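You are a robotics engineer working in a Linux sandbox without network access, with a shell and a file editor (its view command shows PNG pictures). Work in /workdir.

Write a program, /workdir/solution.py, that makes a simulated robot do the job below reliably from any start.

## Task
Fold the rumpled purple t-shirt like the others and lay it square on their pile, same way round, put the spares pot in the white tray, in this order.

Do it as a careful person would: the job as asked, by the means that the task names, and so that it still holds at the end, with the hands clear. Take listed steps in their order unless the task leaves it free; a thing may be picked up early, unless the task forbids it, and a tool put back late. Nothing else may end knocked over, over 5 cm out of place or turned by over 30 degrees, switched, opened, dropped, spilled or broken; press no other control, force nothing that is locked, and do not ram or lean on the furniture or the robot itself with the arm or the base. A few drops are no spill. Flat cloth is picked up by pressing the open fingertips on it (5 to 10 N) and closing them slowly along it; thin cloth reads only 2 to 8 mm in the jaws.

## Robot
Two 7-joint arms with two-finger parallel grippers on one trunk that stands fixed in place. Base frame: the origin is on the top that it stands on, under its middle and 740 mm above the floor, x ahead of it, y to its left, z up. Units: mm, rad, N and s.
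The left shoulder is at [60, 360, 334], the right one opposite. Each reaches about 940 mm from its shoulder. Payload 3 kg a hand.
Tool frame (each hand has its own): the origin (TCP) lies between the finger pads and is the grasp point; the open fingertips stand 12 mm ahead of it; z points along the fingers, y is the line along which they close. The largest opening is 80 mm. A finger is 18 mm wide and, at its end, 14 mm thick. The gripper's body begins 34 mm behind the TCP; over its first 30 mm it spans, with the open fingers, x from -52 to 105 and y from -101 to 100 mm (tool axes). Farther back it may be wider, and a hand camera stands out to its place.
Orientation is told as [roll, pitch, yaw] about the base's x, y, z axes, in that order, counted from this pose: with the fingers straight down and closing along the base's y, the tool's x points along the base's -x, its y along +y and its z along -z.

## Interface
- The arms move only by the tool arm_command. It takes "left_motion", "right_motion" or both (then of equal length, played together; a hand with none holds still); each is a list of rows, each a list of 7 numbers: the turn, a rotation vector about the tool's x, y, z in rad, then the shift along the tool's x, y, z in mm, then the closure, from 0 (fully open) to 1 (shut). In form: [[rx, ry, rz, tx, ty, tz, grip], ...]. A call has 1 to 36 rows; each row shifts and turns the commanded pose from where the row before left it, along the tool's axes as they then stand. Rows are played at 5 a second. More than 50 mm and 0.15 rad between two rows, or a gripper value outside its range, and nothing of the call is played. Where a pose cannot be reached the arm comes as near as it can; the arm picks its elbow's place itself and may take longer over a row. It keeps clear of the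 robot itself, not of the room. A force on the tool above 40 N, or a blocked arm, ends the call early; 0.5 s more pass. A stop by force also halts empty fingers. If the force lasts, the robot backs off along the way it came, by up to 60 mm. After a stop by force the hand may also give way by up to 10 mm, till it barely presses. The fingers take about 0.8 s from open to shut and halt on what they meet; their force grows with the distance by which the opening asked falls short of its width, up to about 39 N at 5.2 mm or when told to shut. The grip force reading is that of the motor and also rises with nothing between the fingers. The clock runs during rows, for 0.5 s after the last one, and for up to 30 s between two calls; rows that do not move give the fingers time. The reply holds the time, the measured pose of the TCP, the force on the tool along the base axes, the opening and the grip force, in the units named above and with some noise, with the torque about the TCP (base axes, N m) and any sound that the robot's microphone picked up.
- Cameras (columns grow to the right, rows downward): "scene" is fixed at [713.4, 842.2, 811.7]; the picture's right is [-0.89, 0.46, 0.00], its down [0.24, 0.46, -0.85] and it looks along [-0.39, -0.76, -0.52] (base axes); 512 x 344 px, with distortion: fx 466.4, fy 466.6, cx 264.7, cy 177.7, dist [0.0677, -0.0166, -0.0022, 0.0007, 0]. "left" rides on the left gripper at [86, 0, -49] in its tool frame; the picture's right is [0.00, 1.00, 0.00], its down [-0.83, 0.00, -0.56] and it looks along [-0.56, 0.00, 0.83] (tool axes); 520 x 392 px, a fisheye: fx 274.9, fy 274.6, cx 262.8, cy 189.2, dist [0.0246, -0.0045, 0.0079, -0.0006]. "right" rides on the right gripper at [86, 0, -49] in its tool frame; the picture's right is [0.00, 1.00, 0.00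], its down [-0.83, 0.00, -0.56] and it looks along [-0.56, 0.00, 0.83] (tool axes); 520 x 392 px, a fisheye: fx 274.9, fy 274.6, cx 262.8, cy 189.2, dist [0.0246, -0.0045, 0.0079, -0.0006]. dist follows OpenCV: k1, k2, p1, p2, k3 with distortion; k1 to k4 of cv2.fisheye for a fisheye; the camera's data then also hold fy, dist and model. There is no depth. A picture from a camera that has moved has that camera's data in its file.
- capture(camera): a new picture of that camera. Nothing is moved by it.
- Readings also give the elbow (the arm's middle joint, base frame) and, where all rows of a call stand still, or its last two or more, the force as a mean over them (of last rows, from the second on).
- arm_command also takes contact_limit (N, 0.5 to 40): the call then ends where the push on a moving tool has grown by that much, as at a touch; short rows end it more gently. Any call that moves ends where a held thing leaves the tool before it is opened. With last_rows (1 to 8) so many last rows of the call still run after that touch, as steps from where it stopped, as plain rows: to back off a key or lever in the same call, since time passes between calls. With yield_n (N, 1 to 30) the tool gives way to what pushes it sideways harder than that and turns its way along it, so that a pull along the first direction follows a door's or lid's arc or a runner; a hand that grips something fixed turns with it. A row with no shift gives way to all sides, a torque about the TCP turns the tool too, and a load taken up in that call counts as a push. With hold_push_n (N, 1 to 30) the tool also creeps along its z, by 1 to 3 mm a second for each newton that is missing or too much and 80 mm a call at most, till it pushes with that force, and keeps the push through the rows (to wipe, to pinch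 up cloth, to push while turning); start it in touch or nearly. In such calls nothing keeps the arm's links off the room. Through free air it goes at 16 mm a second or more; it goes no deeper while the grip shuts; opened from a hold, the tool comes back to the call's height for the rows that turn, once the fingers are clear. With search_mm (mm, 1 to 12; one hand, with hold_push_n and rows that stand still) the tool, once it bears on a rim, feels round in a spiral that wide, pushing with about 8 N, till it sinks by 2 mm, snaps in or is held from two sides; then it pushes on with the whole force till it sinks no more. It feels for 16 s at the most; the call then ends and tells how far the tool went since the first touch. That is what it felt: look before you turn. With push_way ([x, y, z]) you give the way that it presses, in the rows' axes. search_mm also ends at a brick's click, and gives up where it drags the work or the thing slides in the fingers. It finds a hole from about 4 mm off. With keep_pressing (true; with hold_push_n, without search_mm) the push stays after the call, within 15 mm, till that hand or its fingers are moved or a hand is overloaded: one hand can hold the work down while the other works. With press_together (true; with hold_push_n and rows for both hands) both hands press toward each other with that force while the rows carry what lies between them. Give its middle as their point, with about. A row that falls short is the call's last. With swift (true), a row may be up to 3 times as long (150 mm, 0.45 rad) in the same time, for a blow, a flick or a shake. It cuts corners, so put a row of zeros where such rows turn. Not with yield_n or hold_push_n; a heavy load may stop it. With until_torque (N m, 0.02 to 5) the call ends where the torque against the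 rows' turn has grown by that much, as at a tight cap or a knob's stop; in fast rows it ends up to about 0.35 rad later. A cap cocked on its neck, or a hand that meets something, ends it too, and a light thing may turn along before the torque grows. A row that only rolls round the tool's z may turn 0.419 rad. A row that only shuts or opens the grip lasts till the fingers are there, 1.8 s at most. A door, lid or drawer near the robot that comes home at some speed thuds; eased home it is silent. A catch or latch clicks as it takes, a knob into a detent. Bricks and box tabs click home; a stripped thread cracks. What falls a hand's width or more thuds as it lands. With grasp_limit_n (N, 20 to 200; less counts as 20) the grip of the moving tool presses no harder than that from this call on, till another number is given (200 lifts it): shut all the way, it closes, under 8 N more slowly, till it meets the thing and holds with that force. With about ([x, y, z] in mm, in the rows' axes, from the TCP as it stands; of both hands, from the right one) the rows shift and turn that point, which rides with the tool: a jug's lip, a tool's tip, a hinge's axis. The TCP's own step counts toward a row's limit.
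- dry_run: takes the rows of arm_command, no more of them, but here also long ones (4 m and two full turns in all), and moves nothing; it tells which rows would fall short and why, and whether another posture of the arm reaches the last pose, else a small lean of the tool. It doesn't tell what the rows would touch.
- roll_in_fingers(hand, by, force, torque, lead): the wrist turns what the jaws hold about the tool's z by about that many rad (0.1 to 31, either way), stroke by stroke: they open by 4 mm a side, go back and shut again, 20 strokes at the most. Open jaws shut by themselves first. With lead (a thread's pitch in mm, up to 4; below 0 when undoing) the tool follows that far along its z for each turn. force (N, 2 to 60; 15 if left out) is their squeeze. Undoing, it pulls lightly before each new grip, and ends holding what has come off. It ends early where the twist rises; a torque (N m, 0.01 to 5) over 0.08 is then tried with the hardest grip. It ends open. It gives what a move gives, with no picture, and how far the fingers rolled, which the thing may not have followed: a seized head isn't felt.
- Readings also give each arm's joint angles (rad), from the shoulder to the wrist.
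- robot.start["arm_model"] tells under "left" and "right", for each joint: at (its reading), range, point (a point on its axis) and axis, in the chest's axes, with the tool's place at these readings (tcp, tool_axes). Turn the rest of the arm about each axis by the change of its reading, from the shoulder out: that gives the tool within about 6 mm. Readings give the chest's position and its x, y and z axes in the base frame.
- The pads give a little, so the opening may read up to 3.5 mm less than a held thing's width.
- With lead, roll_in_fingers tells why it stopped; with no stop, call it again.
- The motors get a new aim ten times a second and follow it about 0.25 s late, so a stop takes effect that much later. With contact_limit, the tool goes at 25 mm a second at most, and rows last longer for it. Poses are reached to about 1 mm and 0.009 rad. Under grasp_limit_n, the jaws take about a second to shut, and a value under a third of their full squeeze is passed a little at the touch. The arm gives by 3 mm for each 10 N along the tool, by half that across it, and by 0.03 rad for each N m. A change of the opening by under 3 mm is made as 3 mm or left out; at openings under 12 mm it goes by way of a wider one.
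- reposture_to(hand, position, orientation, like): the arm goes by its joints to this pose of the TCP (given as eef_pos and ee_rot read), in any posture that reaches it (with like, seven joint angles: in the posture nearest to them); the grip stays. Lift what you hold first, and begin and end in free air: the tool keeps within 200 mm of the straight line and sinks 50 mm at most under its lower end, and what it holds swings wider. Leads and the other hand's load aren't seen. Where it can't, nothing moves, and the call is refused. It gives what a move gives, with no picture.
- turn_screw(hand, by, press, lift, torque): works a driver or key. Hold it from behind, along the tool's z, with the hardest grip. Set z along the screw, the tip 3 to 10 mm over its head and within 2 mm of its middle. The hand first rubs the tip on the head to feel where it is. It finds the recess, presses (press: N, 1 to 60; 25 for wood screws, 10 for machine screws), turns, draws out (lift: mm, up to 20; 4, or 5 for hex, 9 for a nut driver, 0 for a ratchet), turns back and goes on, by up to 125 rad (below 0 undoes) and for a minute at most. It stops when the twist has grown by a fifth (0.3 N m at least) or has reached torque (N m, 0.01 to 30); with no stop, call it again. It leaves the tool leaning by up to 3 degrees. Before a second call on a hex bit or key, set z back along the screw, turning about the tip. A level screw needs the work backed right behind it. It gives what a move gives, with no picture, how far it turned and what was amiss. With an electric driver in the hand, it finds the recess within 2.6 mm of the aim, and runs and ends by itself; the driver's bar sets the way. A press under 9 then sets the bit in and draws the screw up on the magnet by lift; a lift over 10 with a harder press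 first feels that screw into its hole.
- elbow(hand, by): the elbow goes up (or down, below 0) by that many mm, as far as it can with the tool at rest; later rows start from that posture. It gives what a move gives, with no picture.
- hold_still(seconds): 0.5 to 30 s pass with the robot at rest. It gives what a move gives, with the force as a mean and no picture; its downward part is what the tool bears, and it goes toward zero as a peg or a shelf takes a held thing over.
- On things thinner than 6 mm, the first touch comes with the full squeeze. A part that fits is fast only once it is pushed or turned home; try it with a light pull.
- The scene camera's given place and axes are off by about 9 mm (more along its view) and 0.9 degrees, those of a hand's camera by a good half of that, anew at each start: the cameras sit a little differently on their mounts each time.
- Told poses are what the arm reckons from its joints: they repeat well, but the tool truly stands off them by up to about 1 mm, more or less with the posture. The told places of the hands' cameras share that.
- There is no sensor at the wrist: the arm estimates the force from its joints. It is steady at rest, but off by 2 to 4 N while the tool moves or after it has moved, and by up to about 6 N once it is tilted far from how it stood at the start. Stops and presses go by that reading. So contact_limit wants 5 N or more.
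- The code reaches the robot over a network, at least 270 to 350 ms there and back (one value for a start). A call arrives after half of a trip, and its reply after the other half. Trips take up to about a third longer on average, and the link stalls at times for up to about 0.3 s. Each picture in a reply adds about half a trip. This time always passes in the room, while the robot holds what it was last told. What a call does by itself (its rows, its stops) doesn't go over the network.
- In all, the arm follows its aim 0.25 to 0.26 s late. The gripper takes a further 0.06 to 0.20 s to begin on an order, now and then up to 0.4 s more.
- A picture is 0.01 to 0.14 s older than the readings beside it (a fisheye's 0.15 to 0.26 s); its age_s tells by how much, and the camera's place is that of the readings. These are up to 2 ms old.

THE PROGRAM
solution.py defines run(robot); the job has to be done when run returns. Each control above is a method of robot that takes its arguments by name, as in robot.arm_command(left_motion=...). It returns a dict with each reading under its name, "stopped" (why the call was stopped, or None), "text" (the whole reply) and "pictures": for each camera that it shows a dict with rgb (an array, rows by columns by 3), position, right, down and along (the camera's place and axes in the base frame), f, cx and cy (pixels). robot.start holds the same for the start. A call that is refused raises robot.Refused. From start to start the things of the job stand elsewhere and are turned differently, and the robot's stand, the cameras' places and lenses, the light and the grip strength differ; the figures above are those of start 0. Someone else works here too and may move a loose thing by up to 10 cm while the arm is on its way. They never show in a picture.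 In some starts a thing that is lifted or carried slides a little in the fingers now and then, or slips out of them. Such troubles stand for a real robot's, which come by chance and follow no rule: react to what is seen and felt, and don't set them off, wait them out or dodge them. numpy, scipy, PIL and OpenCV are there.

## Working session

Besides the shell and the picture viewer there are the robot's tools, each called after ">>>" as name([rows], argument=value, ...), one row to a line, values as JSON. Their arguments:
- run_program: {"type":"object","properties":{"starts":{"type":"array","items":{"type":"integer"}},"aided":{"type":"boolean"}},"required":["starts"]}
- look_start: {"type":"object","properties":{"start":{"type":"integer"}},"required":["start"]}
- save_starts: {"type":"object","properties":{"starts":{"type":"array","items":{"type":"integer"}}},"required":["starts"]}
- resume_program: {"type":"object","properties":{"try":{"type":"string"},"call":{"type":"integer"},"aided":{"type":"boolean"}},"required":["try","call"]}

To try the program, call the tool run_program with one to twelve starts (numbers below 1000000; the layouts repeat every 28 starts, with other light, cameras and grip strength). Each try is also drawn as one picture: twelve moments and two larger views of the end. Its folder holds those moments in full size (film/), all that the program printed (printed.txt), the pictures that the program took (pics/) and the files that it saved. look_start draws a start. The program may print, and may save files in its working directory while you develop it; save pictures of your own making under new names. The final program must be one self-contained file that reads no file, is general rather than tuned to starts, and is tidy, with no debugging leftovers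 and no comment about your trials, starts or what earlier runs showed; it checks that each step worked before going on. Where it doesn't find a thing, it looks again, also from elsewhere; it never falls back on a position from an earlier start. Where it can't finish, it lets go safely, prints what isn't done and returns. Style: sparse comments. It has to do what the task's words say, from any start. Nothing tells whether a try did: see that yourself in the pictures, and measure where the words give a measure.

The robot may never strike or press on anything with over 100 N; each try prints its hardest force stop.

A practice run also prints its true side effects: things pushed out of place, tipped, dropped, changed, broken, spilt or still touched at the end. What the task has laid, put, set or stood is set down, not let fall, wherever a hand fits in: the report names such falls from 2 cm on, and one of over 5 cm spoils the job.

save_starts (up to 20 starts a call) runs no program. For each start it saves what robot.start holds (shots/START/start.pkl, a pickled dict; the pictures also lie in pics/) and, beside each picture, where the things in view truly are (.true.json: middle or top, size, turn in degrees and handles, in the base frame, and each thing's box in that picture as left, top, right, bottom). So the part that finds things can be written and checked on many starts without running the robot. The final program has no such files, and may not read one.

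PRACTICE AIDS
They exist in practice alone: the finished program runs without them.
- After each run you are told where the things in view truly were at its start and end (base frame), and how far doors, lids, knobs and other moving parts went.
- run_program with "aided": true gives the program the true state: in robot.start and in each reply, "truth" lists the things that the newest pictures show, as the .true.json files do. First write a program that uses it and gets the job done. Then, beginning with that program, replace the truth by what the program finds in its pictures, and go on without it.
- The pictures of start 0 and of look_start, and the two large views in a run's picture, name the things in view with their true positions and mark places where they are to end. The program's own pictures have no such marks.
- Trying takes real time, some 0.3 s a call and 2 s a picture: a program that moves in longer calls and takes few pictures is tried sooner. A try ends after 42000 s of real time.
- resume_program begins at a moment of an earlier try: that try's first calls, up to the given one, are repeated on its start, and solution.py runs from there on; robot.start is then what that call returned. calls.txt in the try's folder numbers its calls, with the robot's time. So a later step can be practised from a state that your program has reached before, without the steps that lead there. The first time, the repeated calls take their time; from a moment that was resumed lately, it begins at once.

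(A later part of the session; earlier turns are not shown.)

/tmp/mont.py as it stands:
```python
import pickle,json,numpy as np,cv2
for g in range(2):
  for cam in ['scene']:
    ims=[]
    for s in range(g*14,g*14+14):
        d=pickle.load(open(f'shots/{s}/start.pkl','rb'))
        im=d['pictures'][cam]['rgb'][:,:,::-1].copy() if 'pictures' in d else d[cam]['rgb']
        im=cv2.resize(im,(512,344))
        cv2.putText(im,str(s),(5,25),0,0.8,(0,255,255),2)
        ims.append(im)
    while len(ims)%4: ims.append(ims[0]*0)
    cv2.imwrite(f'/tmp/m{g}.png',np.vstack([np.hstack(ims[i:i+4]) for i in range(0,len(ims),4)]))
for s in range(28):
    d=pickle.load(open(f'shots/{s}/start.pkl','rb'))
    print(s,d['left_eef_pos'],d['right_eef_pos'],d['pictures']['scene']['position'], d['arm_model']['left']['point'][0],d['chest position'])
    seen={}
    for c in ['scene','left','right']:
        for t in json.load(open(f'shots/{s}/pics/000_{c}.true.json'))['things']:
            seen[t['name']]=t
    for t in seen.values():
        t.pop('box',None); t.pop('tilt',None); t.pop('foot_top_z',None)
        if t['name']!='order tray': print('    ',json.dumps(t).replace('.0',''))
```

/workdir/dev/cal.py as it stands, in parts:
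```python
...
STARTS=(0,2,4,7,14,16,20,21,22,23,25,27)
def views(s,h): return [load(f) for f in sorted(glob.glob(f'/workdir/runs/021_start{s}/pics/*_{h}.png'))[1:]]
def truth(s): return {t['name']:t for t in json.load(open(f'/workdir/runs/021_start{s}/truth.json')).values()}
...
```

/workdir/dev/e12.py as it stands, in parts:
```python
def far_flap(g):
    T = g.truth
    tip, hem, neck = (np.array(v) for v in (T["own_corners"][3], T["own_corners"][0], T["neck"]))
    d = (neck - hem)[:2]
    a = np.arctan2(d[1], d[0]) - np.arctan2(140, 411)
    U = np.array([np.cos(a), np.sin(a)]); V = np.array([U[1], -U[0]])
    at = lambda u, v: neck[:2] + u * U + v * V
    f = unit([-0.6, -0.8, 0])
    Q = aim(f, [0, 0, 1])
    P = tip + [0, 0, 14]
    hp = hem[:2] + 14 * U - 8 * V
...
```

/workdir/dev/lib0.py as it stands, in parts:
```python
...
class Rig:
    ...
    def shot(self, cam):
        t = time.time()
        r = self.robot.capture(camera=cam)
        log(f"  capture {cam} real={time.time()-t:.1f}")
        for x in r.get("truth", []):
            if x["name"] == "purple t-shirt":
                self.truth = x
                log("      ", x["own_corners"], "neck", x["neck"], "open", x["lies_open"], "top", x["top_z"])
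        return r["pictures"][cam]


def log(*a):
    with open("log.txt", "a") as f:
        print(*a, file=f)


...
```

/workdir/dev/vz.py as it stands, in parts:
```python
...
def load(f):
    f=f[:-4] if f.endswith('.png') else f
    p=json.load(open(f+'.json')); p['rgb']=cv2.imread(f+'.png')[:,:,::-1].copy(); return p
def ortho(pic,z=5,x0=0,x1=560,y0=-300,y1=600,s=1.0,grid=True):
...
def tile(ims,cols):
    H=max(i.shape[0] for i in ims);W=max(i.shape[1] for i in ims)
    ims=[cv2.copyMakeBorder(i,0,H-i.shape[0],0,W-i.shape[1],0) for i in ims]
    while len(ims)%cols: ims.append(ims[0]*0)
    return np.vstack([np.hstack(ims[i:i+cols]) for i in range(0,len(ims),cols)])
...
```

```bash
cd /workdir/dev; cat kin.py; echo -------; cat fake.py; echo ------; cat fk.py; echo -----; cat vz.py mont.py last.sh
```

```text
import pickle,numpy as np
from scipy.spatial.transform import Rotation as Rot
from scipy.optimize import least_squares
exec(open('/workdir/dev/lib0.py').read())
S=pickle.load(open('/workdir/shots/0/start.pkl','rb'))
M=S['arm_model']; CH=np.array(S['chest position'])
def rot(a,t):
    K=np.array([[0,-a[2],a[1]],[a[2],0,-a[0]],[-a[1],a[0],0]]); return np.eye(3)+np.sin(t)*K+(1-np.cos(t))*K@K
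def fk(h,q):
    m=M[h]; R=np.eye(3); t=CH.copy(); pts=[];ax=[]
    for i in range(7):
        a=np.array(m['axis'][i]);a=a/np.linalg.norm(a);p=np.array(m['point'][i])
        pts.append(R@p+t);ax.append(R@a)
        Ri=rot(a,q[i]-m['at'][i]); t=t+R@(p-Ri@p); R=R@Ri
    return R@np.array(m['tcp'])+t, R@np.array(m['tool_axes']).T, np.array(pts),np.array(ax)
def ik(h,p,Q,q0=None,it=80):
    q=np.array(M[h]['at'] if q0 is None else q0,float); rg=np.array(M[h]['range'])
    for _ in range(it):
        a,R,pts,ax=fk(h,q)
        e=np.r_[(p-a)/300,Rot.from_matrix(Q@R.T).as_rotvec()]
        if np.abs(e).max()<1e-3: break
        J=np.vstack([np.cross(ax,a-pts).T/300,ax.T])
        w=np.ones(7)
        for k in range(3):
            Jw=J*w; dq=w*(Jw.T@np.linalg.solve(Jw@Jw.T+1e-3*np.eye(6),e))
            dq*=min(1,0.2/np.abs(dq).max())
            bad=((q+dq<rg[:,0]+.02)|(q+dq>rg[:,1]-.02))&(w>0)
            if not bad.any(): break
            w[bad]=0
        q=np.clip(q+dq,rg[:,0]+.02,rg[:,1]-.02)
    a,R,pts,ax=fk(h,q)
    return q,np.linalg.norm(a-p),np.linalg.norm(Rot.from_matrix(Q@R.T).as_rotvec())
def walk(h,poses,q=None,verbose=True):
    q=np.array(M[h]['at']) if q is None else q
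    for p,Q in poses:
        a,R,_,_=fk(h,q); w=Rot.from_matrix(R.T@Q).as_rotvec(); p=np.array(p,float); worst=0
        for s in np.linspace(0,1,16)[1:]:
            q,e,er=ik(h,a+(p-a)*s,R@Rot.from_rotvec(w*s).as_matrix(),q,20); worst=max(worst,e,er*100)
        pts=fk(h,q)[2]
        if verbose: print(h,p.round(),Q[:,2].round(1),'err %.0f worst %.0f'%(e,worst),q.round(2),'upper',pts[2].round(),'wrist',pts[5].round())
    return q
-------
"""Kinematic stand-in for the robot: replays a program's motions and prints clearances."""
import pickle,json,sys,numpy as np
import kin
from kin import fk,ik,Rot,euler,orient
def spheres(h,q):
    p,R,pts,ax=fk(h,q); S,U,E,W,J=pts[1],pts[2],pts[3],pts[5],pts[6]
    a5=ax[4]*np.sign(ax[4]@(W-E)); F=W-384*a5
    o={'U':(U,62),'Um':((S+U)/2,62),'E':(E,68),'F':(F,60),'Fm':((F+W)/2,55),'W':(W,62),'W2':(W-90*a5,65),'J':(J,52),'J2':(J-R[:,2]*50,48),'fl':(p-R[:,2]*130,46)}
    for k,y in enumerate((-75,-35,0,35,75)): o['h%d'%k]=(p+R@[0,y,-60],27)
    o['box']=(p+R@[-36,0,-55],18); o['cam']=(p+R@[88,0,-50],18)
    return o
class Fake:
    class Refused(Exception): pass
    def __init__(s,n,typeB=None):
        s.start=pickle.load(open(f'/workdir/shots/{n}/start.pkl','rb'))
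        s.start['truth']=json.load(open(f'/workdir/shots/{n}/pics/000_scene.true.json'))['things']
        s.B=s.start['truth'][0]['centre'][1]<-60
        s.q={h:np.array(s.start[h+'_joint angles']) for h in ('left','right')}
        s.cmd={h:(np.array(s.start[h+'_eef_pos']),orient(*s.start[h+'_ee_rot'])) for h in s.q}
        s.g={h:0 for h in s.q}; s.t=0; s.n=0
    def margins(s):
        m={}; sp={h:spheres(h,s.q[h]) for h in s.q}; py=185 if s.B else 485
        def put(k,v):
            m[k]=min(m.get(k,1e9),v)
        for h,o in sp.items():
            by=360 if h=='left' else -360
            for k,(c,r) in o.items():
                put(h[0]+':back',c[0]-r+200); put(h[0]+':side',c[1]-r+(845 if s.B else 545))
                put(h[0]+':table:'+k,np.hypot(max(0,c[0]-468),max(0,c[2]))-r)
                put(h[0]+':pile:'+k,np.linalg.norm(np.maximum(0,[abs(c[0]-273)-118,abs(c[1]-py)-98,c[2]-42]))-r)
                put(h[0]+':post:'+k,np.hypot(c[0],c[1])-r-(62 if c[2]<160 else 25))
                if k not in('U','Um','E','F','Fm','W2'): put(h[0]+':own:'+k,np.linalg.norm([c[0]-60,c[1]-by,max(0,c[2]-400)])-r-75)
                if h=='left':
                    for k2,(c2,r2) in sp['right'].items(): put('arms:'+k+'-'+k2,np.linalg.norm(c-c2)-r-r2)
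            rg=np.array(kin.M[h]['range'])
            for j in range(7): put(h[0]+':j%d'%(j+1),min(s.q[h][j]-rg[j,0],rg[j,1]-s.q[h][j])*200)
        return m
    def reply(s):
        r={'clock':round(s.t,1),'stopped':None,'text':'','pictures':{}}
        for h in s.q:
            p,R,pts,_=fk(h,s.q[h]); r.update({h+'_eef_pos':p.round(1).tolist(),h+'_ee_rot':euler(R).tolist(),h+'_force':[0,0,0],h+'_width':max(3,80*(1-s.g[h])),h+'_joint angles':s.q[h].tolist(),h+'_elbow':pts[3].tolist()})
        return r
    def arm_command(s,left_motion=None,right_motion=None,**kw):
        mo={h:m for h,m in(('left',left_motion),('right',right_motion)) if m}; n=len(list(mo.values())[0]); worst={}; s.n+=1
        for i in range(n):
            for h,m in mo.items():
                p,R=s.cmd[h]; r=np.array(m[i]); s.cmd[h]=p+R@r[3:6],R@Rot.from_rotvec(r[:3]).as_matrix(); s.g[h]=r[6]
                lim=3 if kw.get('swift') else 1
                assert np.linalg.norm(r[3:6])<=50*lim and np.linalg.norm(r[:3])<=.15*lim,(h,i,r)
                s.q[h],e,er=ik(h,*s.cmd[h],s.q[h],15); worst[h[0]+':reach']=min(worst.get(h[0]+':reach',99),99 if e<3 and er<.02 else -max(e,er*100))
            for k,v in s.margins().items(): worst[k]=min(worst.get(k,1e9),v)
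        s.t+=n*.2+.8
        grp={}
        for k,v in worst.items():
            kk=':'.join(k.split(':')[:(1 if k.startswith('arms') else 2)])
            if v<(12 if 'table' in k or 'pile' in k else 35) and v<grp.get(kk,(0,1e9))[1]: grp[kk]=(k,v)
        print(s.n,'t=%.0f'%s.t,' '.join('%s %s'%(h[0],s.cmd[h][0].round().astype(int).tolist()) for h in mo),' '.join('%s=%.0f'%x for x in grp.values()))
        return s.reply()
    def hold_still(s,seconds): s.t+=seconds; return s.reply()
    def capture(s,camera):
        s.n+=1; s.t+=.4; t=dict(s.start['truth'][0]); t.update(s.script.pop(0) if s.script else {})
        return {'pictures':{camera:s.start['pictures'][camera]},'truth':[t]}
    script=[]
------
import sys,os,runpy,warnings; warnings.simplefilter('ignore')
from fake import *
os.chdir('/tmp')
for n in map(int,sys.argv[2:]):
    f=Fake(n); f.script=eval(sys.argv[1]); print('start',n); runpy.run_path('/workdir/solution.py')['run'](f)
-----
import json,cv2,numpy as np,sys,os
exec(open('/workdir/dev/cam.py').read())
def load(f):
    f=f[:-4] if f.endswith('.png') else f
    p=json.load(open(f+'.json')); p['rgb']=cv2.imread(f+'.png')[:,:,::-1].copy(); return p
def ortho(pic,z=5,x0=0,x1=560,y0=-300,y1=600,s=1.0,grid=True):
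    X,Y=np.meshgrid(np.arange(x0,x1,1/s),np.arange(y0,y1,1/s),indexing='ij')
    uv=project(pic,np.stack([X,Y,X*0+z],-1)).astype(np.float32)
    im=cv2.remap(pic['rgb'][:,:,::-1].copy(),uv[...,0],uv[...,1],cv2.INTER_CUBIC)
    if grid:
        ov=im.copy()
        for x in range(int(np.ceil(x0/50))*50,x1,50):
            cv2.line(ov,(0,int((x-x0)*s)),(im.shape[1],int((x-x0)*s)),(0,255,0),1)
        for y in range(int(np.ceil(y0/50))*50,y1,50):
            cv2.line(ov,(int((y-y0)*s),0),(int((y-y0)*s),im.shape[0]),(0,255,0),1)
        im=cv2.addWeighted(im,0.8,ov,0.2,0)
        for x in range(int(np.ceil(x0/100))*100,x1,100): cv2.putText(im,str(x),(0,int((x-x0)*s)+4),0,0.4,(0,0,200),1)
        for y in range(int(np.ceil(y0/100))*100,y1,100): cv2.putText(im,str(y),(int((y-y0)*s)-12,im.shape[0]-4),0,0.4,(0,0,200),1)
    return im
def tile(ims,cols):
    H=max(i.shape[0] for i in ims);W=max(i.shape[1] for i in ims)
    ims=[cv2.copyMakeBorder(i,0,H-i.shape[0],0,W-i.shape[1],0) for i in ims]
    while len(ims)%cols: ims.append(ims[0]*0)
    return np.vstack([np.hstack(ims[i:i+cols]) for i in range(0,len(ims),cols)])
if __name__=='__main__':
    out,cols,z,x0,x1,y0,y1,s=sys.argv[1:9]
    ims=[]
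    for f in sys.argv[9:]:
        im=ortho(load(f),float(z),int(x0),int(x1),int(y0),int(y1),float(s))
        cv2.putText(im,os.path.basename(f)[:-4],(30,16),0,0.55,(0,255,255),2); ims.append(im)
    cv2.imwrite(out,tile(ims,int(cols)))
#!/usr/bin/env python3
import sys,glob,cv2,numpy as np,os
# usage: mont.py out cols scale files...
out,cols,sc=sys.argv[1],int(sys.argv[2]),float(sys.argv[3])
ims=[]
for f in sys.argv[4:]:
    im=cv2.imread(f)
    im=cv2.resize(im,None,fx=sc,fy=sc,interpolation=cv2.INTER_CUBIC if sc>1 else cv2.INTER_AREA)
    cv2.putText(im,os.path.basename(f)[:-4],(4,16),0,0.55,(0,255,255),2)
    ims.append(im)
H=max(i.shape[0] for i in ims);W=max(i.shape[1] for i in ims)
ims=[cv2.copyMakeBorder(i,0,H-i.shape[0],0,W-i.shape[1],0) for i in ims]
while len(ims)%cols: ims.append(ims[0]*0)
cv2.imwrite(out,np.vstack([np.hstack(ims[i:i+cols]) for i in range(0,len(ims),cols)]))
#!/bin/bash
# last.sh [cols scale] : log and pictures of the newest run
d=/workdir/runs/$(ls /workdir/runs | tail -1); echo $d
sed -e 's/ stop=None//' -e 's/el=\[[^]]*\] //' -e 's/rot=\[[^]]*\] //' $d/log.txt | grep -v "capture" | cut -c1-${W:-230}
/workdir/dev/mont.py /tmp/a.png ${1:-3} ${2:-1.0} $(ls $d/pics/*.png | grep -v /000_)
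```

```bash
cd /workdir; ls runs; ls runs/013_start3 runs/013_start3/pics | head -60; cat runs/013_start3/calls.txt | cut -c1-150; cat runs/013_start3/log.txt | cut -c1-200 | head -60
```

```text
002_start1
004_start0
005_start0
006_start10
006_start14
006_start2
006_start21
006_start23
006_start24
006_start27
006_start4
007_start0
007_start10
007_start2
007_start4
008_start0
009_start0
010_start3
011_start3
012_start3
013_start0
013_start3
013_start5
013_start6
013_start8
013_start9
014_start3
015_start3
016_start3
017_start3
018_start3
019_start3
020_start3
021_start0
021_start14
021_start16
021_start2
021_start20
021_start21
021_start22
021_start23
021_start25
021_start27
021_start4
021_start7
runs/013_start3:
calls.txt
film
film.png
log.txt
pics
printed.txt
solution.py

runs/013_start3/pics:
000_left.json
000_left.png
000_right.json
000_right.png
000_scene.json
000_scene.png
005_right.json
005_right.png
008_right.json
008_right.png
015_left.json
015_left.png
022_scene.json
022_scene.png
026_left.json
026_left.png
1 4.8 s arm_command
2 13.9 s arm_command
3 18.1 s arm_command
4 18.5 s capture
5 20.7 s arm_command
6 21.1 s capture
7 24.3 s arm_command
8 28.3 s arm_command
9 32.2 s arm_command
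10 36.9 s arm_command
11 37.3 s capture
12 40.9 s arm_command
13 49.9 s arm_command
14 55.7 s arm_command
15 59.1 s arm_command
16 59.4 s capture
17 62.2 s arm_command
18 67.0 s arm_command
19 67.4 s capture
20 70.1 s arm_command
21 78.9 s arm_command
22 88.7 s arm_command
variant {'xr': 262, 'flap': 35, 'yaw': 0}
  left n=18 t=4.8 real=3.6 pos=[280.3, -103.4, 119.6] rot=[0.0, 0.0, -1.681] F=[0.2, -1.3, 0.2] w=47.1 q=[0.7, 0.3, 0.4, 2.3, -0.2, 0.5, -0.4] el=[166.0, 232.0, 615.0] off=0.9 stop=None
  right n=18 t=4.8 real=3.6 pos=[560.2, -330.2, 280.1] rot=[0.351, -0.525, 1.571] F=[2.8, -3.4, 0.5] w=80.2 q=[0.0, 0.2, -0.1, 2.0, 0.5, 1.5, -2.0] el=[192.0, -369.0, 633.0] off=0.3 stop=None
  left n=11 t=13.9 real=167.5 pos=[281.0, -104.2, 14.5] rot=[0.002, -0.004, -1.679] F=[0.5, -0.9, 6.1] w=4.6 q=[0.8, 0.6, 0.3, 2.3, -0.5, 0.3, -0.2] el=[211.0, 177.0, 558.0] off=2.2 stop=None
  left n=17 t=18.1 real=72.7 pos=[389.9, 40.6, 659.2] rot=[-0.003, -0.521, -1.569] F=[0.9, -1.2, -0.5] w=4.6 q=[0.5, -0.4, 0.1, 1.8, 0.5, 1.5, -1.0] el=[14.0, 380.0, 657.0] off=1.0 stop=None
  right n=17 t=18.1 real=72.7 pos=[520.0, -229.5, 209.9] rot=[0.0, -0.978, 2.005] F=[2.7, -0.1, -1.5] w=80.2 q=[-0.0, 0.2, -0.0, 2.2, 0.9, 1.4, -2.5] el=[215.0, -363.0, 621.0] off=0.5 stop=None
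  capture right real=4.7
       [[380.0, 58.0, 302.0], [410.0, 10.0, 152.0], [333.0, 104.0, 187.0], [389.0, 29.0, 651.0]] neck [358.0, 13.0, 408.0] open 0.15 top 667.0
  right n=6 t=20.7 real=44.4 pos=[410.0, -79.7, 168.2] rot=[1.742, -1.567, -0.178] F=[5.0, -1.2, -2.1] w=80.2 q=[0.0, 0.3, 0.2, 2.6, 1.8, 1.5, -2.9] el=[233.0, -340.0, 610.0] off=0.4 stop=None
  capture right real=8.4
       [[383.0, 64.0, 302.0], [404.0, 12.0, 152.0], [330.0, 108.0, 188.0], [389.0, 29.0, 651.0]] neck [358.0, 17.0, 407.0] open 0.15 top 667.0
  right n=5 t=24.3 real=63.6 pos=[404.8, 12.6, 168.5] rot=[1.918, -1.566, -0.35] F=[3.8, 1.1, -0.2] w=2.7 q=[0.2, 0.4, 0.3, 2.5, 2.0, 1.4, -2.9] el=[240.0, -306.0, 601.0] off=1.1 stop=None
  left n=16 t=28.3 real=60.6 pos=[430.4, 368.6, 454.4] rot=[-0.522, 0.0, -1.571] F=[0.8, -2.3, -0.3] w=4.6 q=[0.3, -0.3, -0.3, 2.0, -0.1, 1.9, -1.5] el=[65.0, 384.0, 660.0] off=1.2 stop=None
  right n=16 t=28.3 real=60.6 pos=[430.9, -99.6, 330.7] rot=[0.517, 0.0, 1.571] F=[1.7, 1.1, -1.1] w=2.7 q=[0.2, -0.0, 0.3, 2.0, 0.2, 1.6, -1.1] el=[131.0, -320.0, 650.0] off=1.2 stop=None
  left n=15 t=32.2 real=54.9 pos=[230.4, 120.0, 129.8] rot=[-0.52, 0.005, -1.571] F=[0.6, 1.1, 0.4] w=4.2 q=[0.7, -0.1, 0.1, 2.8, 0.5, 0.9, -1.2] el=[90.0, 326.0, 657.0] off=0.4 stop=None
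  right n=15 t=32.2 real=54.9 pos=[220.5, -99.4, 80.7] rot=[0.437, -0.002, 1.569] F=[2.4, 0.9, -0.9] w=2.7 q=[0.4, 0.0, 0.5, 2.8, 0.6, 0.6, -1.2] el=[124.0, -289.0, 646.0] off=1.0 stop=None
  left n=17 t=36.9 real=59.9 pos=[414.5, 89.7, 330.8] rot=[0.002, 0.592, 0.003] F=[0.1, -0.4, -0.8] w=48.3 q=[0.5, 0.0, 0.0, 2.0, 0.3, 1.6, 0.5] el=[135.0, 317.0, 649.0] off=0.8 stop=None
  capture left real=6.5
       [[209.0, 92.0, 1.0], [215.0, -122.0, 71.0], [422.0, 126.0, 6.0], [199.0, 88.0, 30.0]] neck [238.0, 299.0, 13.0] open 0.38 top 92.0
  left n=13 t=40.9 real=47.7 pos=[410.2, 125.2, 99.1] rot=[0.0, -0.003, -1.578] F=[-0.2, -1.0, 0.5] w=48.3 q=[0.5, 0.1, 0.1, 2.7, -0.0, 0.4, -1.0] el=[164.0, 295.0, 637.0] off=1.1 stop=None
  left n=11 t=49.9 real=130.4 pos=[411.1, 123.9, 14.7] rot=[-0.002, -0.003, -1.572] F=[-1.9, -0.9, 8.8] w=3.4 q=[0.6, 0.4, 0.0, 2.6, -0.0, 0.1, -1.0] el=[230.0, 251.0, 591.0] off=3.2 stop=None
  left n=24 t=55.7 real=100.7 pos=[561.4, 303.9, 226.3] rot=[-0.525, -0.002, -1.571] F=[1.0, -0.4, -1.2] w=3.0 q=[0.3, 0.3, -0.2, 1.9, 0.1, 1.5, -1.5] el=[231.0, 325.0, 610.0] off=1.9 stop=None
  right n=24 t=55.7 real=100.7 pos=[575.4, -16.9, 120.7] rot=[0.349, -0.002, 1.572] F=[1.2, -0.1, 0.1] w=2.7 q=[0.3, 0.7, 0.3, 1.7, -0.0, 1.1, -1.0] el=[300.0, -264.0, 534.0] off=0.8 stop=None
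  left n=13 t=59.1 real=81.0 pos=[240.1, 304.3, 134.5] rot=[-0.527, -0.002, -1.571] F=[0.7, -0.6, 1.0] w=3.0 q=[0.3, -0.4, -0.2, 3.0, 0.1, 1.0, -1.4] el=[25.0, 385.0, 658.0] off=2.3 stop=None
  right n=13 t=59.1 real=81.0 pos=[216.6, -16.5, 33.1] rot=[0.264, -0.005, 1.571] F=[-0.6, -1.9, -0.1] w=2.7 q=[0.5, 0.3, 0.5, 2.7, 0.2, 0.3, -0.7] el=[189.0, -238.0, 608.0] off=1.3 stop=None
  capture scene real=8.6
       [[422.0, -65.0, 12.0], [212.0, -39.0, 23.0], [237.0, 306.0, 129.0], [486.0, 242.0, -115.0]] neck [360.0, 364.0, 2.0] open 0.69 top 142.0
  left n=9 t=62.2 real=55.4 pos=[382.7, 303.5, 26.2] rot=[-0.263, 0.0, -1.571] F=[-0.6, -1.2, -0.1] w=3.4 q=[0.3, 0.3, -0.1, 2.7, 0.2, 0.4, -1.6] el=[216.0, 318.0, 618.0] off=3.2 stop=None
  right n=9 t=62.2 real=55.4 pos=[256.8, -16.8, 22.8] rot=[0.265, -0.005, 1.571] F=[2.9, 1.4, 0.5] w=2.7 q=[0.5, 0.4, 0.4, 2.6, 0.1, 0.3, -0.8] el=[210.0, -237.0, 597.0] off=0.8 stop=None
  left n=18 t=67.0 real=43.0 pos=[405.5, 163.9, 340.9] rot=[0.0, 0.597, 0.0] F=[0.9, 0.5, -1.1] w=47.1 q=[0.4, -0.1, 0.0, 2.1, 0.2, 1.7, 0.4] el=[103.0, 341.0, 657.0] off=2.0 stop=None
  right n=18 t=67.0 real=43.0 pos=[449.9, -250.1, 249.9] rot=[0.181, -0.003, 1.573] F=[-0.8, -0.7, -0.9] w=47.5 q=[0.1, -0.2, 0.2, 2.5, 0.1, 1.0, -1.4] el=[68.0, -344.0, 660.0] off=0.2 stop=None
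  capture left real=1.4
       [[425.0, -66.0, 12.0], [260.0, -38.0, 16.0], [388.0, 293.0, 13.0], [479.0, 241.0, -120.0]] neck [364.0, 363.0, 2.0] open 0.64 top 33.0
shoulder [452. 332.] over 140.0
  left n=7 t=70.1 real=2.1 pos=[454.2, 331.4, 89.6] rot=[-0.005, 0.002, 0.0] F=[0.9, -1.1, 0.9] w=47.1 q=[0.2, 0.1, -0.1, 2.7, 0.1, 0.3, 0.0] el=[175.0, 347.0, 639.0] off=2.3 stop=None
  left n=11 t=78.9 real=153.8 pos=[455.2, 330.2, 14.6] rot=[-0.002, -0.004, -0.004] F=[-1.0, -2.5, 8.2] w=3.8 q=[0.1, 0.4, -0.0, 2.7, 0.1, 0.1, -0.0] el=[252.0, 337.0, 597.0] off=4.3 stop=None
  left n=18 t=88.7 real=186.5 pos=[269.5, 330.7, 105.0] rot=[-0.003, 0.26, -0.004] F=[0.1, -0.6, -1.1] w=32.3 q=[2.3, 1.0, -1.7, 3.0, 1.2, 1.2, -0.7] el=[-44.0, 103.0, 507.0] off=318.3 stop=None
   TEXT ["left hand out of reach, approached as far as the arm can: row 11 (row 11: the arm would meet the robot's body; short by 14.0 mm and 0.0 rad)"]
```

```bash
cd /workdir; dev/mont.py /tmp/a.png 3 1.0 $(ls runs/013_start3/pics/*.png | grep -v /000_) runs/014_start3/pics/030_left.png
```

```text
(no output)
```

View /tmp/a.png

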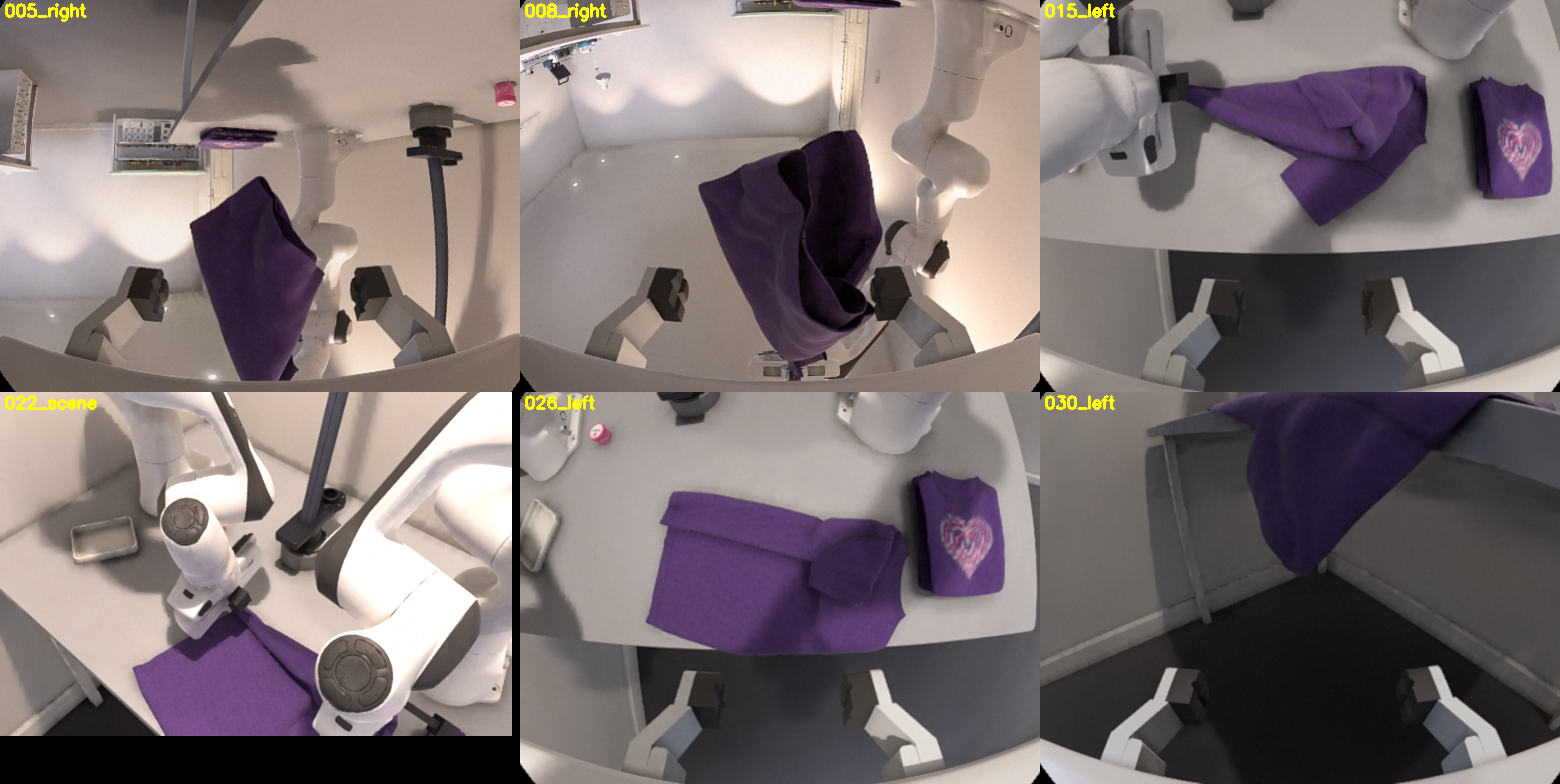

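```bash
cd /workdir; python3 - <<'E'
import json,glob
for n in range(28):
    T={}
    for f in glob.glob(f'/workdir/shots/{n}/pics/*.true.json'):
        for t in json.load(open(f))['things']: T[t['name']]=t
    if n==0:
        for k,t in T.items(): print({a:b for a,b in t.items() if a!='box'})
    print(n,[(k[:6],t.get('centre',t.get('top'))[:2],t.get('turn',t.get('turn_deg'))) for k,t in T.items()])
E
cd dev; python3 - <<'E'
from cal import *
ims=[]
for s in STARTS:
    c=truth(s).get('purple t-shirt')['centre']
    h='right' if c[1]<-60 else 'left'
    p=views(s,h)[0]
    im=ortho(p,4,int(c[0])-180,int(c[0])+180,int(c[1])-200,int(c[1])+180,1.0,False)
    t=truth(s)['purple t-shirt']['own_corners'][3]
    cv2.circle(im,(int(t[1]-c[1]+200),int(t[0]-c[0]+180)),3,(0,255,0),-1)
    cv2.putText(im,str(s),(5,20),0,0.6,(0,255,255),2)
    ims.append(im)
cv2.imwrite('/tmp/a.png',tile(ims,4))
E
```

```text
{'name': 'purple t-shirt', 'centre': [244.0, 104.0, 22.0], 'corners': [[354.0, 85.0, 15.0], [271.0, 195.0, 17.0], [133.0, 109.0, 11.0], [259.0, -24.0, 5.0]], 'top_z': 65.0, 'own_corners': [[299.0, 110.0, 3.0], [238.0, 100.0, 2.0], [232.0, 173.0, 1.0], [248.0, -19.0, 2.0]], 'lies_open': 0.22, 'neck': [189.0, 86.0, 2.0]}
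{'name': 'spares pot', 'centre': [40.0, -150.0, 17.0], 'size': [37.0, 37.0, 33.0], 'yaw': 95.0, 'tilt': 0, 'foot_top_z': [0.0, 33.0]}
{'name': 'order tray', 'top': [315.0, -341.0, 4.0], 'size': [124.0, 94.0], 'yaw': -136.0}
{'name': 'white tray', 'centre': [315.0, -341.0, 11.0], 'size': [130.0, 100.0, 22.0], 'yaw': -136.0, 'tilt': 0, 'foot_top_z': [0.0, 22.0]}
0 [('purple', [244.0, 104.0], None), ('spares', [40.0, -150.0], None), ('order ', [315.0, -341.0], None), ('white ', [315.0, -341.0], None)]
1 [('purple', [212.0, 45.0], None), ('spares', [131.0, -145.0], None), ('order ', [295.0, -222.0], None), ('white ', [295.0, -222.0], None)]
2 [('purple', [313.0, 123.0], None), ('spares', [52.0, -177.0], None), ('order ', [277.0, -146.0], None), ('white ', [277.0, -146.0], None)]
3 [('purple', [279.0, 13.0], None), ('spares', [64.0, -194.0], None), ('order ', [256.0, -355.0], None), ('white ', [256.0, -355.0], None)]
4 [('purple', [252.0, -136.0], None), ('spares', [251.0, -412.0], None), ('order ', [132.0, -645.0], None), ('white ', [132.0, -645.0], None)]
5 [('purple', [270.0, 14.0], None), ('spares', [168.0, -218.0], None), ('order ', [343.0, -257.0], None), ('white ', [343.0, -257.0], None)]
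6 [('purple', [197.0, 118.0], None), ('spares', [201.0, -173.0], None), ('order ', [340.0, -311.0], None), ('white ', [340.0, -311.0], None)]
7 [('purple', [321.0, -172.0], None), ('spares', [137.0, -615.0], None), ('order ', [338.0, -449.0], None)]
8 [('purple', [214.0, 146.0], None), ('spares', [166.0, -131.0], None), ('order ', [312.0, -290.0], None), ('white ', [312.0, -290.0], None)]
9 [('purple', [305.0, 34.0], None), ('spares', [95.0, -211.0], None), ('order ', [231.0, -282.0], None), ('white ', [231.0, -282.0], None)]
10 [('purple', [302.0, 28.0], None), ('spares', [104.0, -170.0], None), ('order ', [342.0, -178.0], None), ('white ', [342.0, -178.0], None)]
11 [('purple', [235.0, 48.0], None), ('spares', [147.0, -187.0], None), ('order ', [281.0, -292.0], None), ('white ', [281.0, -292.0], None)]
12 [('purple', [284.0, 91.0], None), ('spares', [48.0, -167.0], None), ('order ', [300.0, -258.0], None), ('white ', [300.0, -258.0], None)]
13 [('purple', [280.0, 43.0], None), ('spares', [120.0, -233.0], None), ('order ', [307.0, -194.0], None), ('white ', [307.0, -194.0], None)]
14 [('purple', [300.0, -230.0], None), ('spares', [153.0, -620.0], None), ('order ', [336.0, -552.0], None), ('white ', [336.0, -552.0], None)]
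15 [('purple', [242.0, 20.0], None), ('spares', [168.0, -202.0], None), ('order ', [316.0, -244.0], None), ('white ', [316.0, -244.0], None)]
16 [('purple', [277.0, 143.0], None), ('spares', [86.0, -82.0], None), ('order ', [394.0, -273.0], None), ('white ', [394.0, -273.0], None)]
17 [('purple', [236.0, 117.0], None), ('spares', [139.0, -145.0], None), ('order ', [302.0, -216.0], None), ('white ', [302.0, -216.0], None)]
18 [('purple', [212.0, 24.0], None), ('spares', [118.0, -141.0], None), ('order ', [335.0, -316.0], None), ('white ', [335.0, -316.0], None)]
19 [('purple', [302.0, -194.0], None), ('spares', [112.0, -581.0], None), ('order ', [286.0, -548.0], None), ('white ', [286.0, -548.0], None)]
20 [('purple', [286.0, 78.0], None), ('spares', [288.0, -369.0], None), ('order ', [178.0, -149.0], None)]
21 [('purple', [277.0, 157.0], None), ('spares', [104.0, -213.0], None), ('order ', [321.0, -135.0], None), ('white ', [321.0, -135.0], None)]
22 [('purple', [266.0, -175.0], None), ('spares', [54.0, -631.0], None), ('order ', [228.0, -585.0], None), ('white ', [228.0, -585.0], None), ('folded', [265.0, 181.0], None)]
23 [('purple', [216.0, 87.0], None), ('spares', [146.0, -230.0], None), ('order ', [189.0, -124.0], None), ('white ', [189.0, -124.0], None)]
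24 [('purple', [278.0, -185.0], None), ('spares', [211.0, -659.0], None), ('order ', [289.0, -513.0], None), ('white ', [289.0, -513.0], None)]
25 [('purple', [225.0, 71.0], None), ('spares', [48.0, -115.0], None), ('order ', [289.0, -287.0], None), ('white ', [289.0, -287.0], None)]
26 [('purple', [224.0, 30.0], None), ('spares', [143.0, -218.0], None), ('order ', [268.0, -215.0], None), ('white ', [268.0, -215.0], None)]
27 [('purple', [306.0, 72.0], None), ('spares', [245.0, -368.0], None), ('order ', [205.0, -147.0], None), ('white ', [205.0, -147.0], None)]
```

View /tmp/a.png

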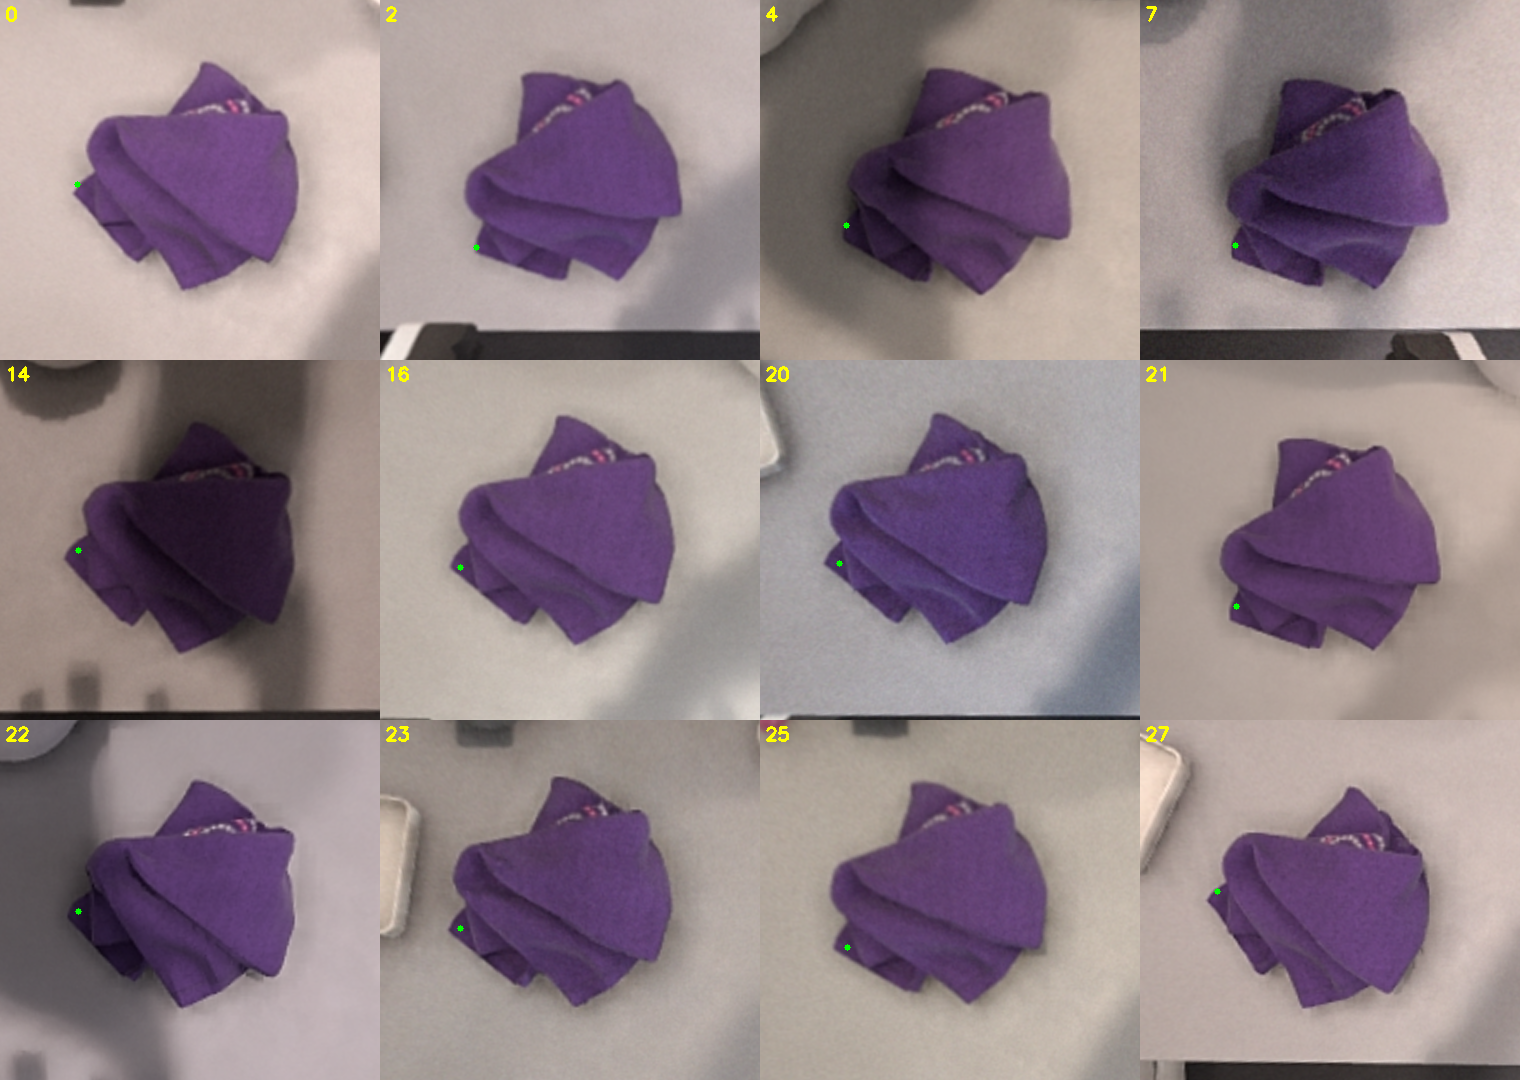

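```bash
cd /workdir/dev; python3 - <<'E'
from vz import *
import glob
ims=[]
for s in (3,0,5,6,8,9):
    fs=sorted(glob.glob(f'/workdir/runs/013_start{s}/pics/*_left.png'))[1:]
    v=open(f'/workdir/runs/013_start{s}/log.txt').readline()[8:]
    for f in fs[:2]:
        im=ortho(load(f),5,130,520,-130,420,0.7)
        cv2.putText(im,f'{s} {v}',(25,12),0,0.4,(0,255,255),1); ims.append(im)
cv2.imwrite('/tmp/a.png',tile(ims,4))
E
cat /workdir/shots/22/pics/*.true.json | python3 -c "
import sys,re
s=sys.stdin.read(); i=s.find('folded'); print(s[i-20:i+400].replace('\n','').replace('  ',''))"
```

```text
, 22.0]}, {"name": "folded purple t-shirt", "centre": [275.0, 185.0, 31.0], "size": [189.0, 229.0, 21.0], "yaw": 91.0, "tilt": 0, "foot_top_z": [21.0, 42.0], "box": [358, -126, 570, 57]}, {"name": "folded purple t-shirt", "centre": [265.0, 181.0, 10.0], "size": [189.0, 229.0, 21.0], "yaw": 89.0, "tilt": 0, "foot_top_z": [-2.0, 22.0], "box": [346, -128, 442, 0]}]}{"time_s": 0.0, "things": [{"name": "purple t-shirt", "
```

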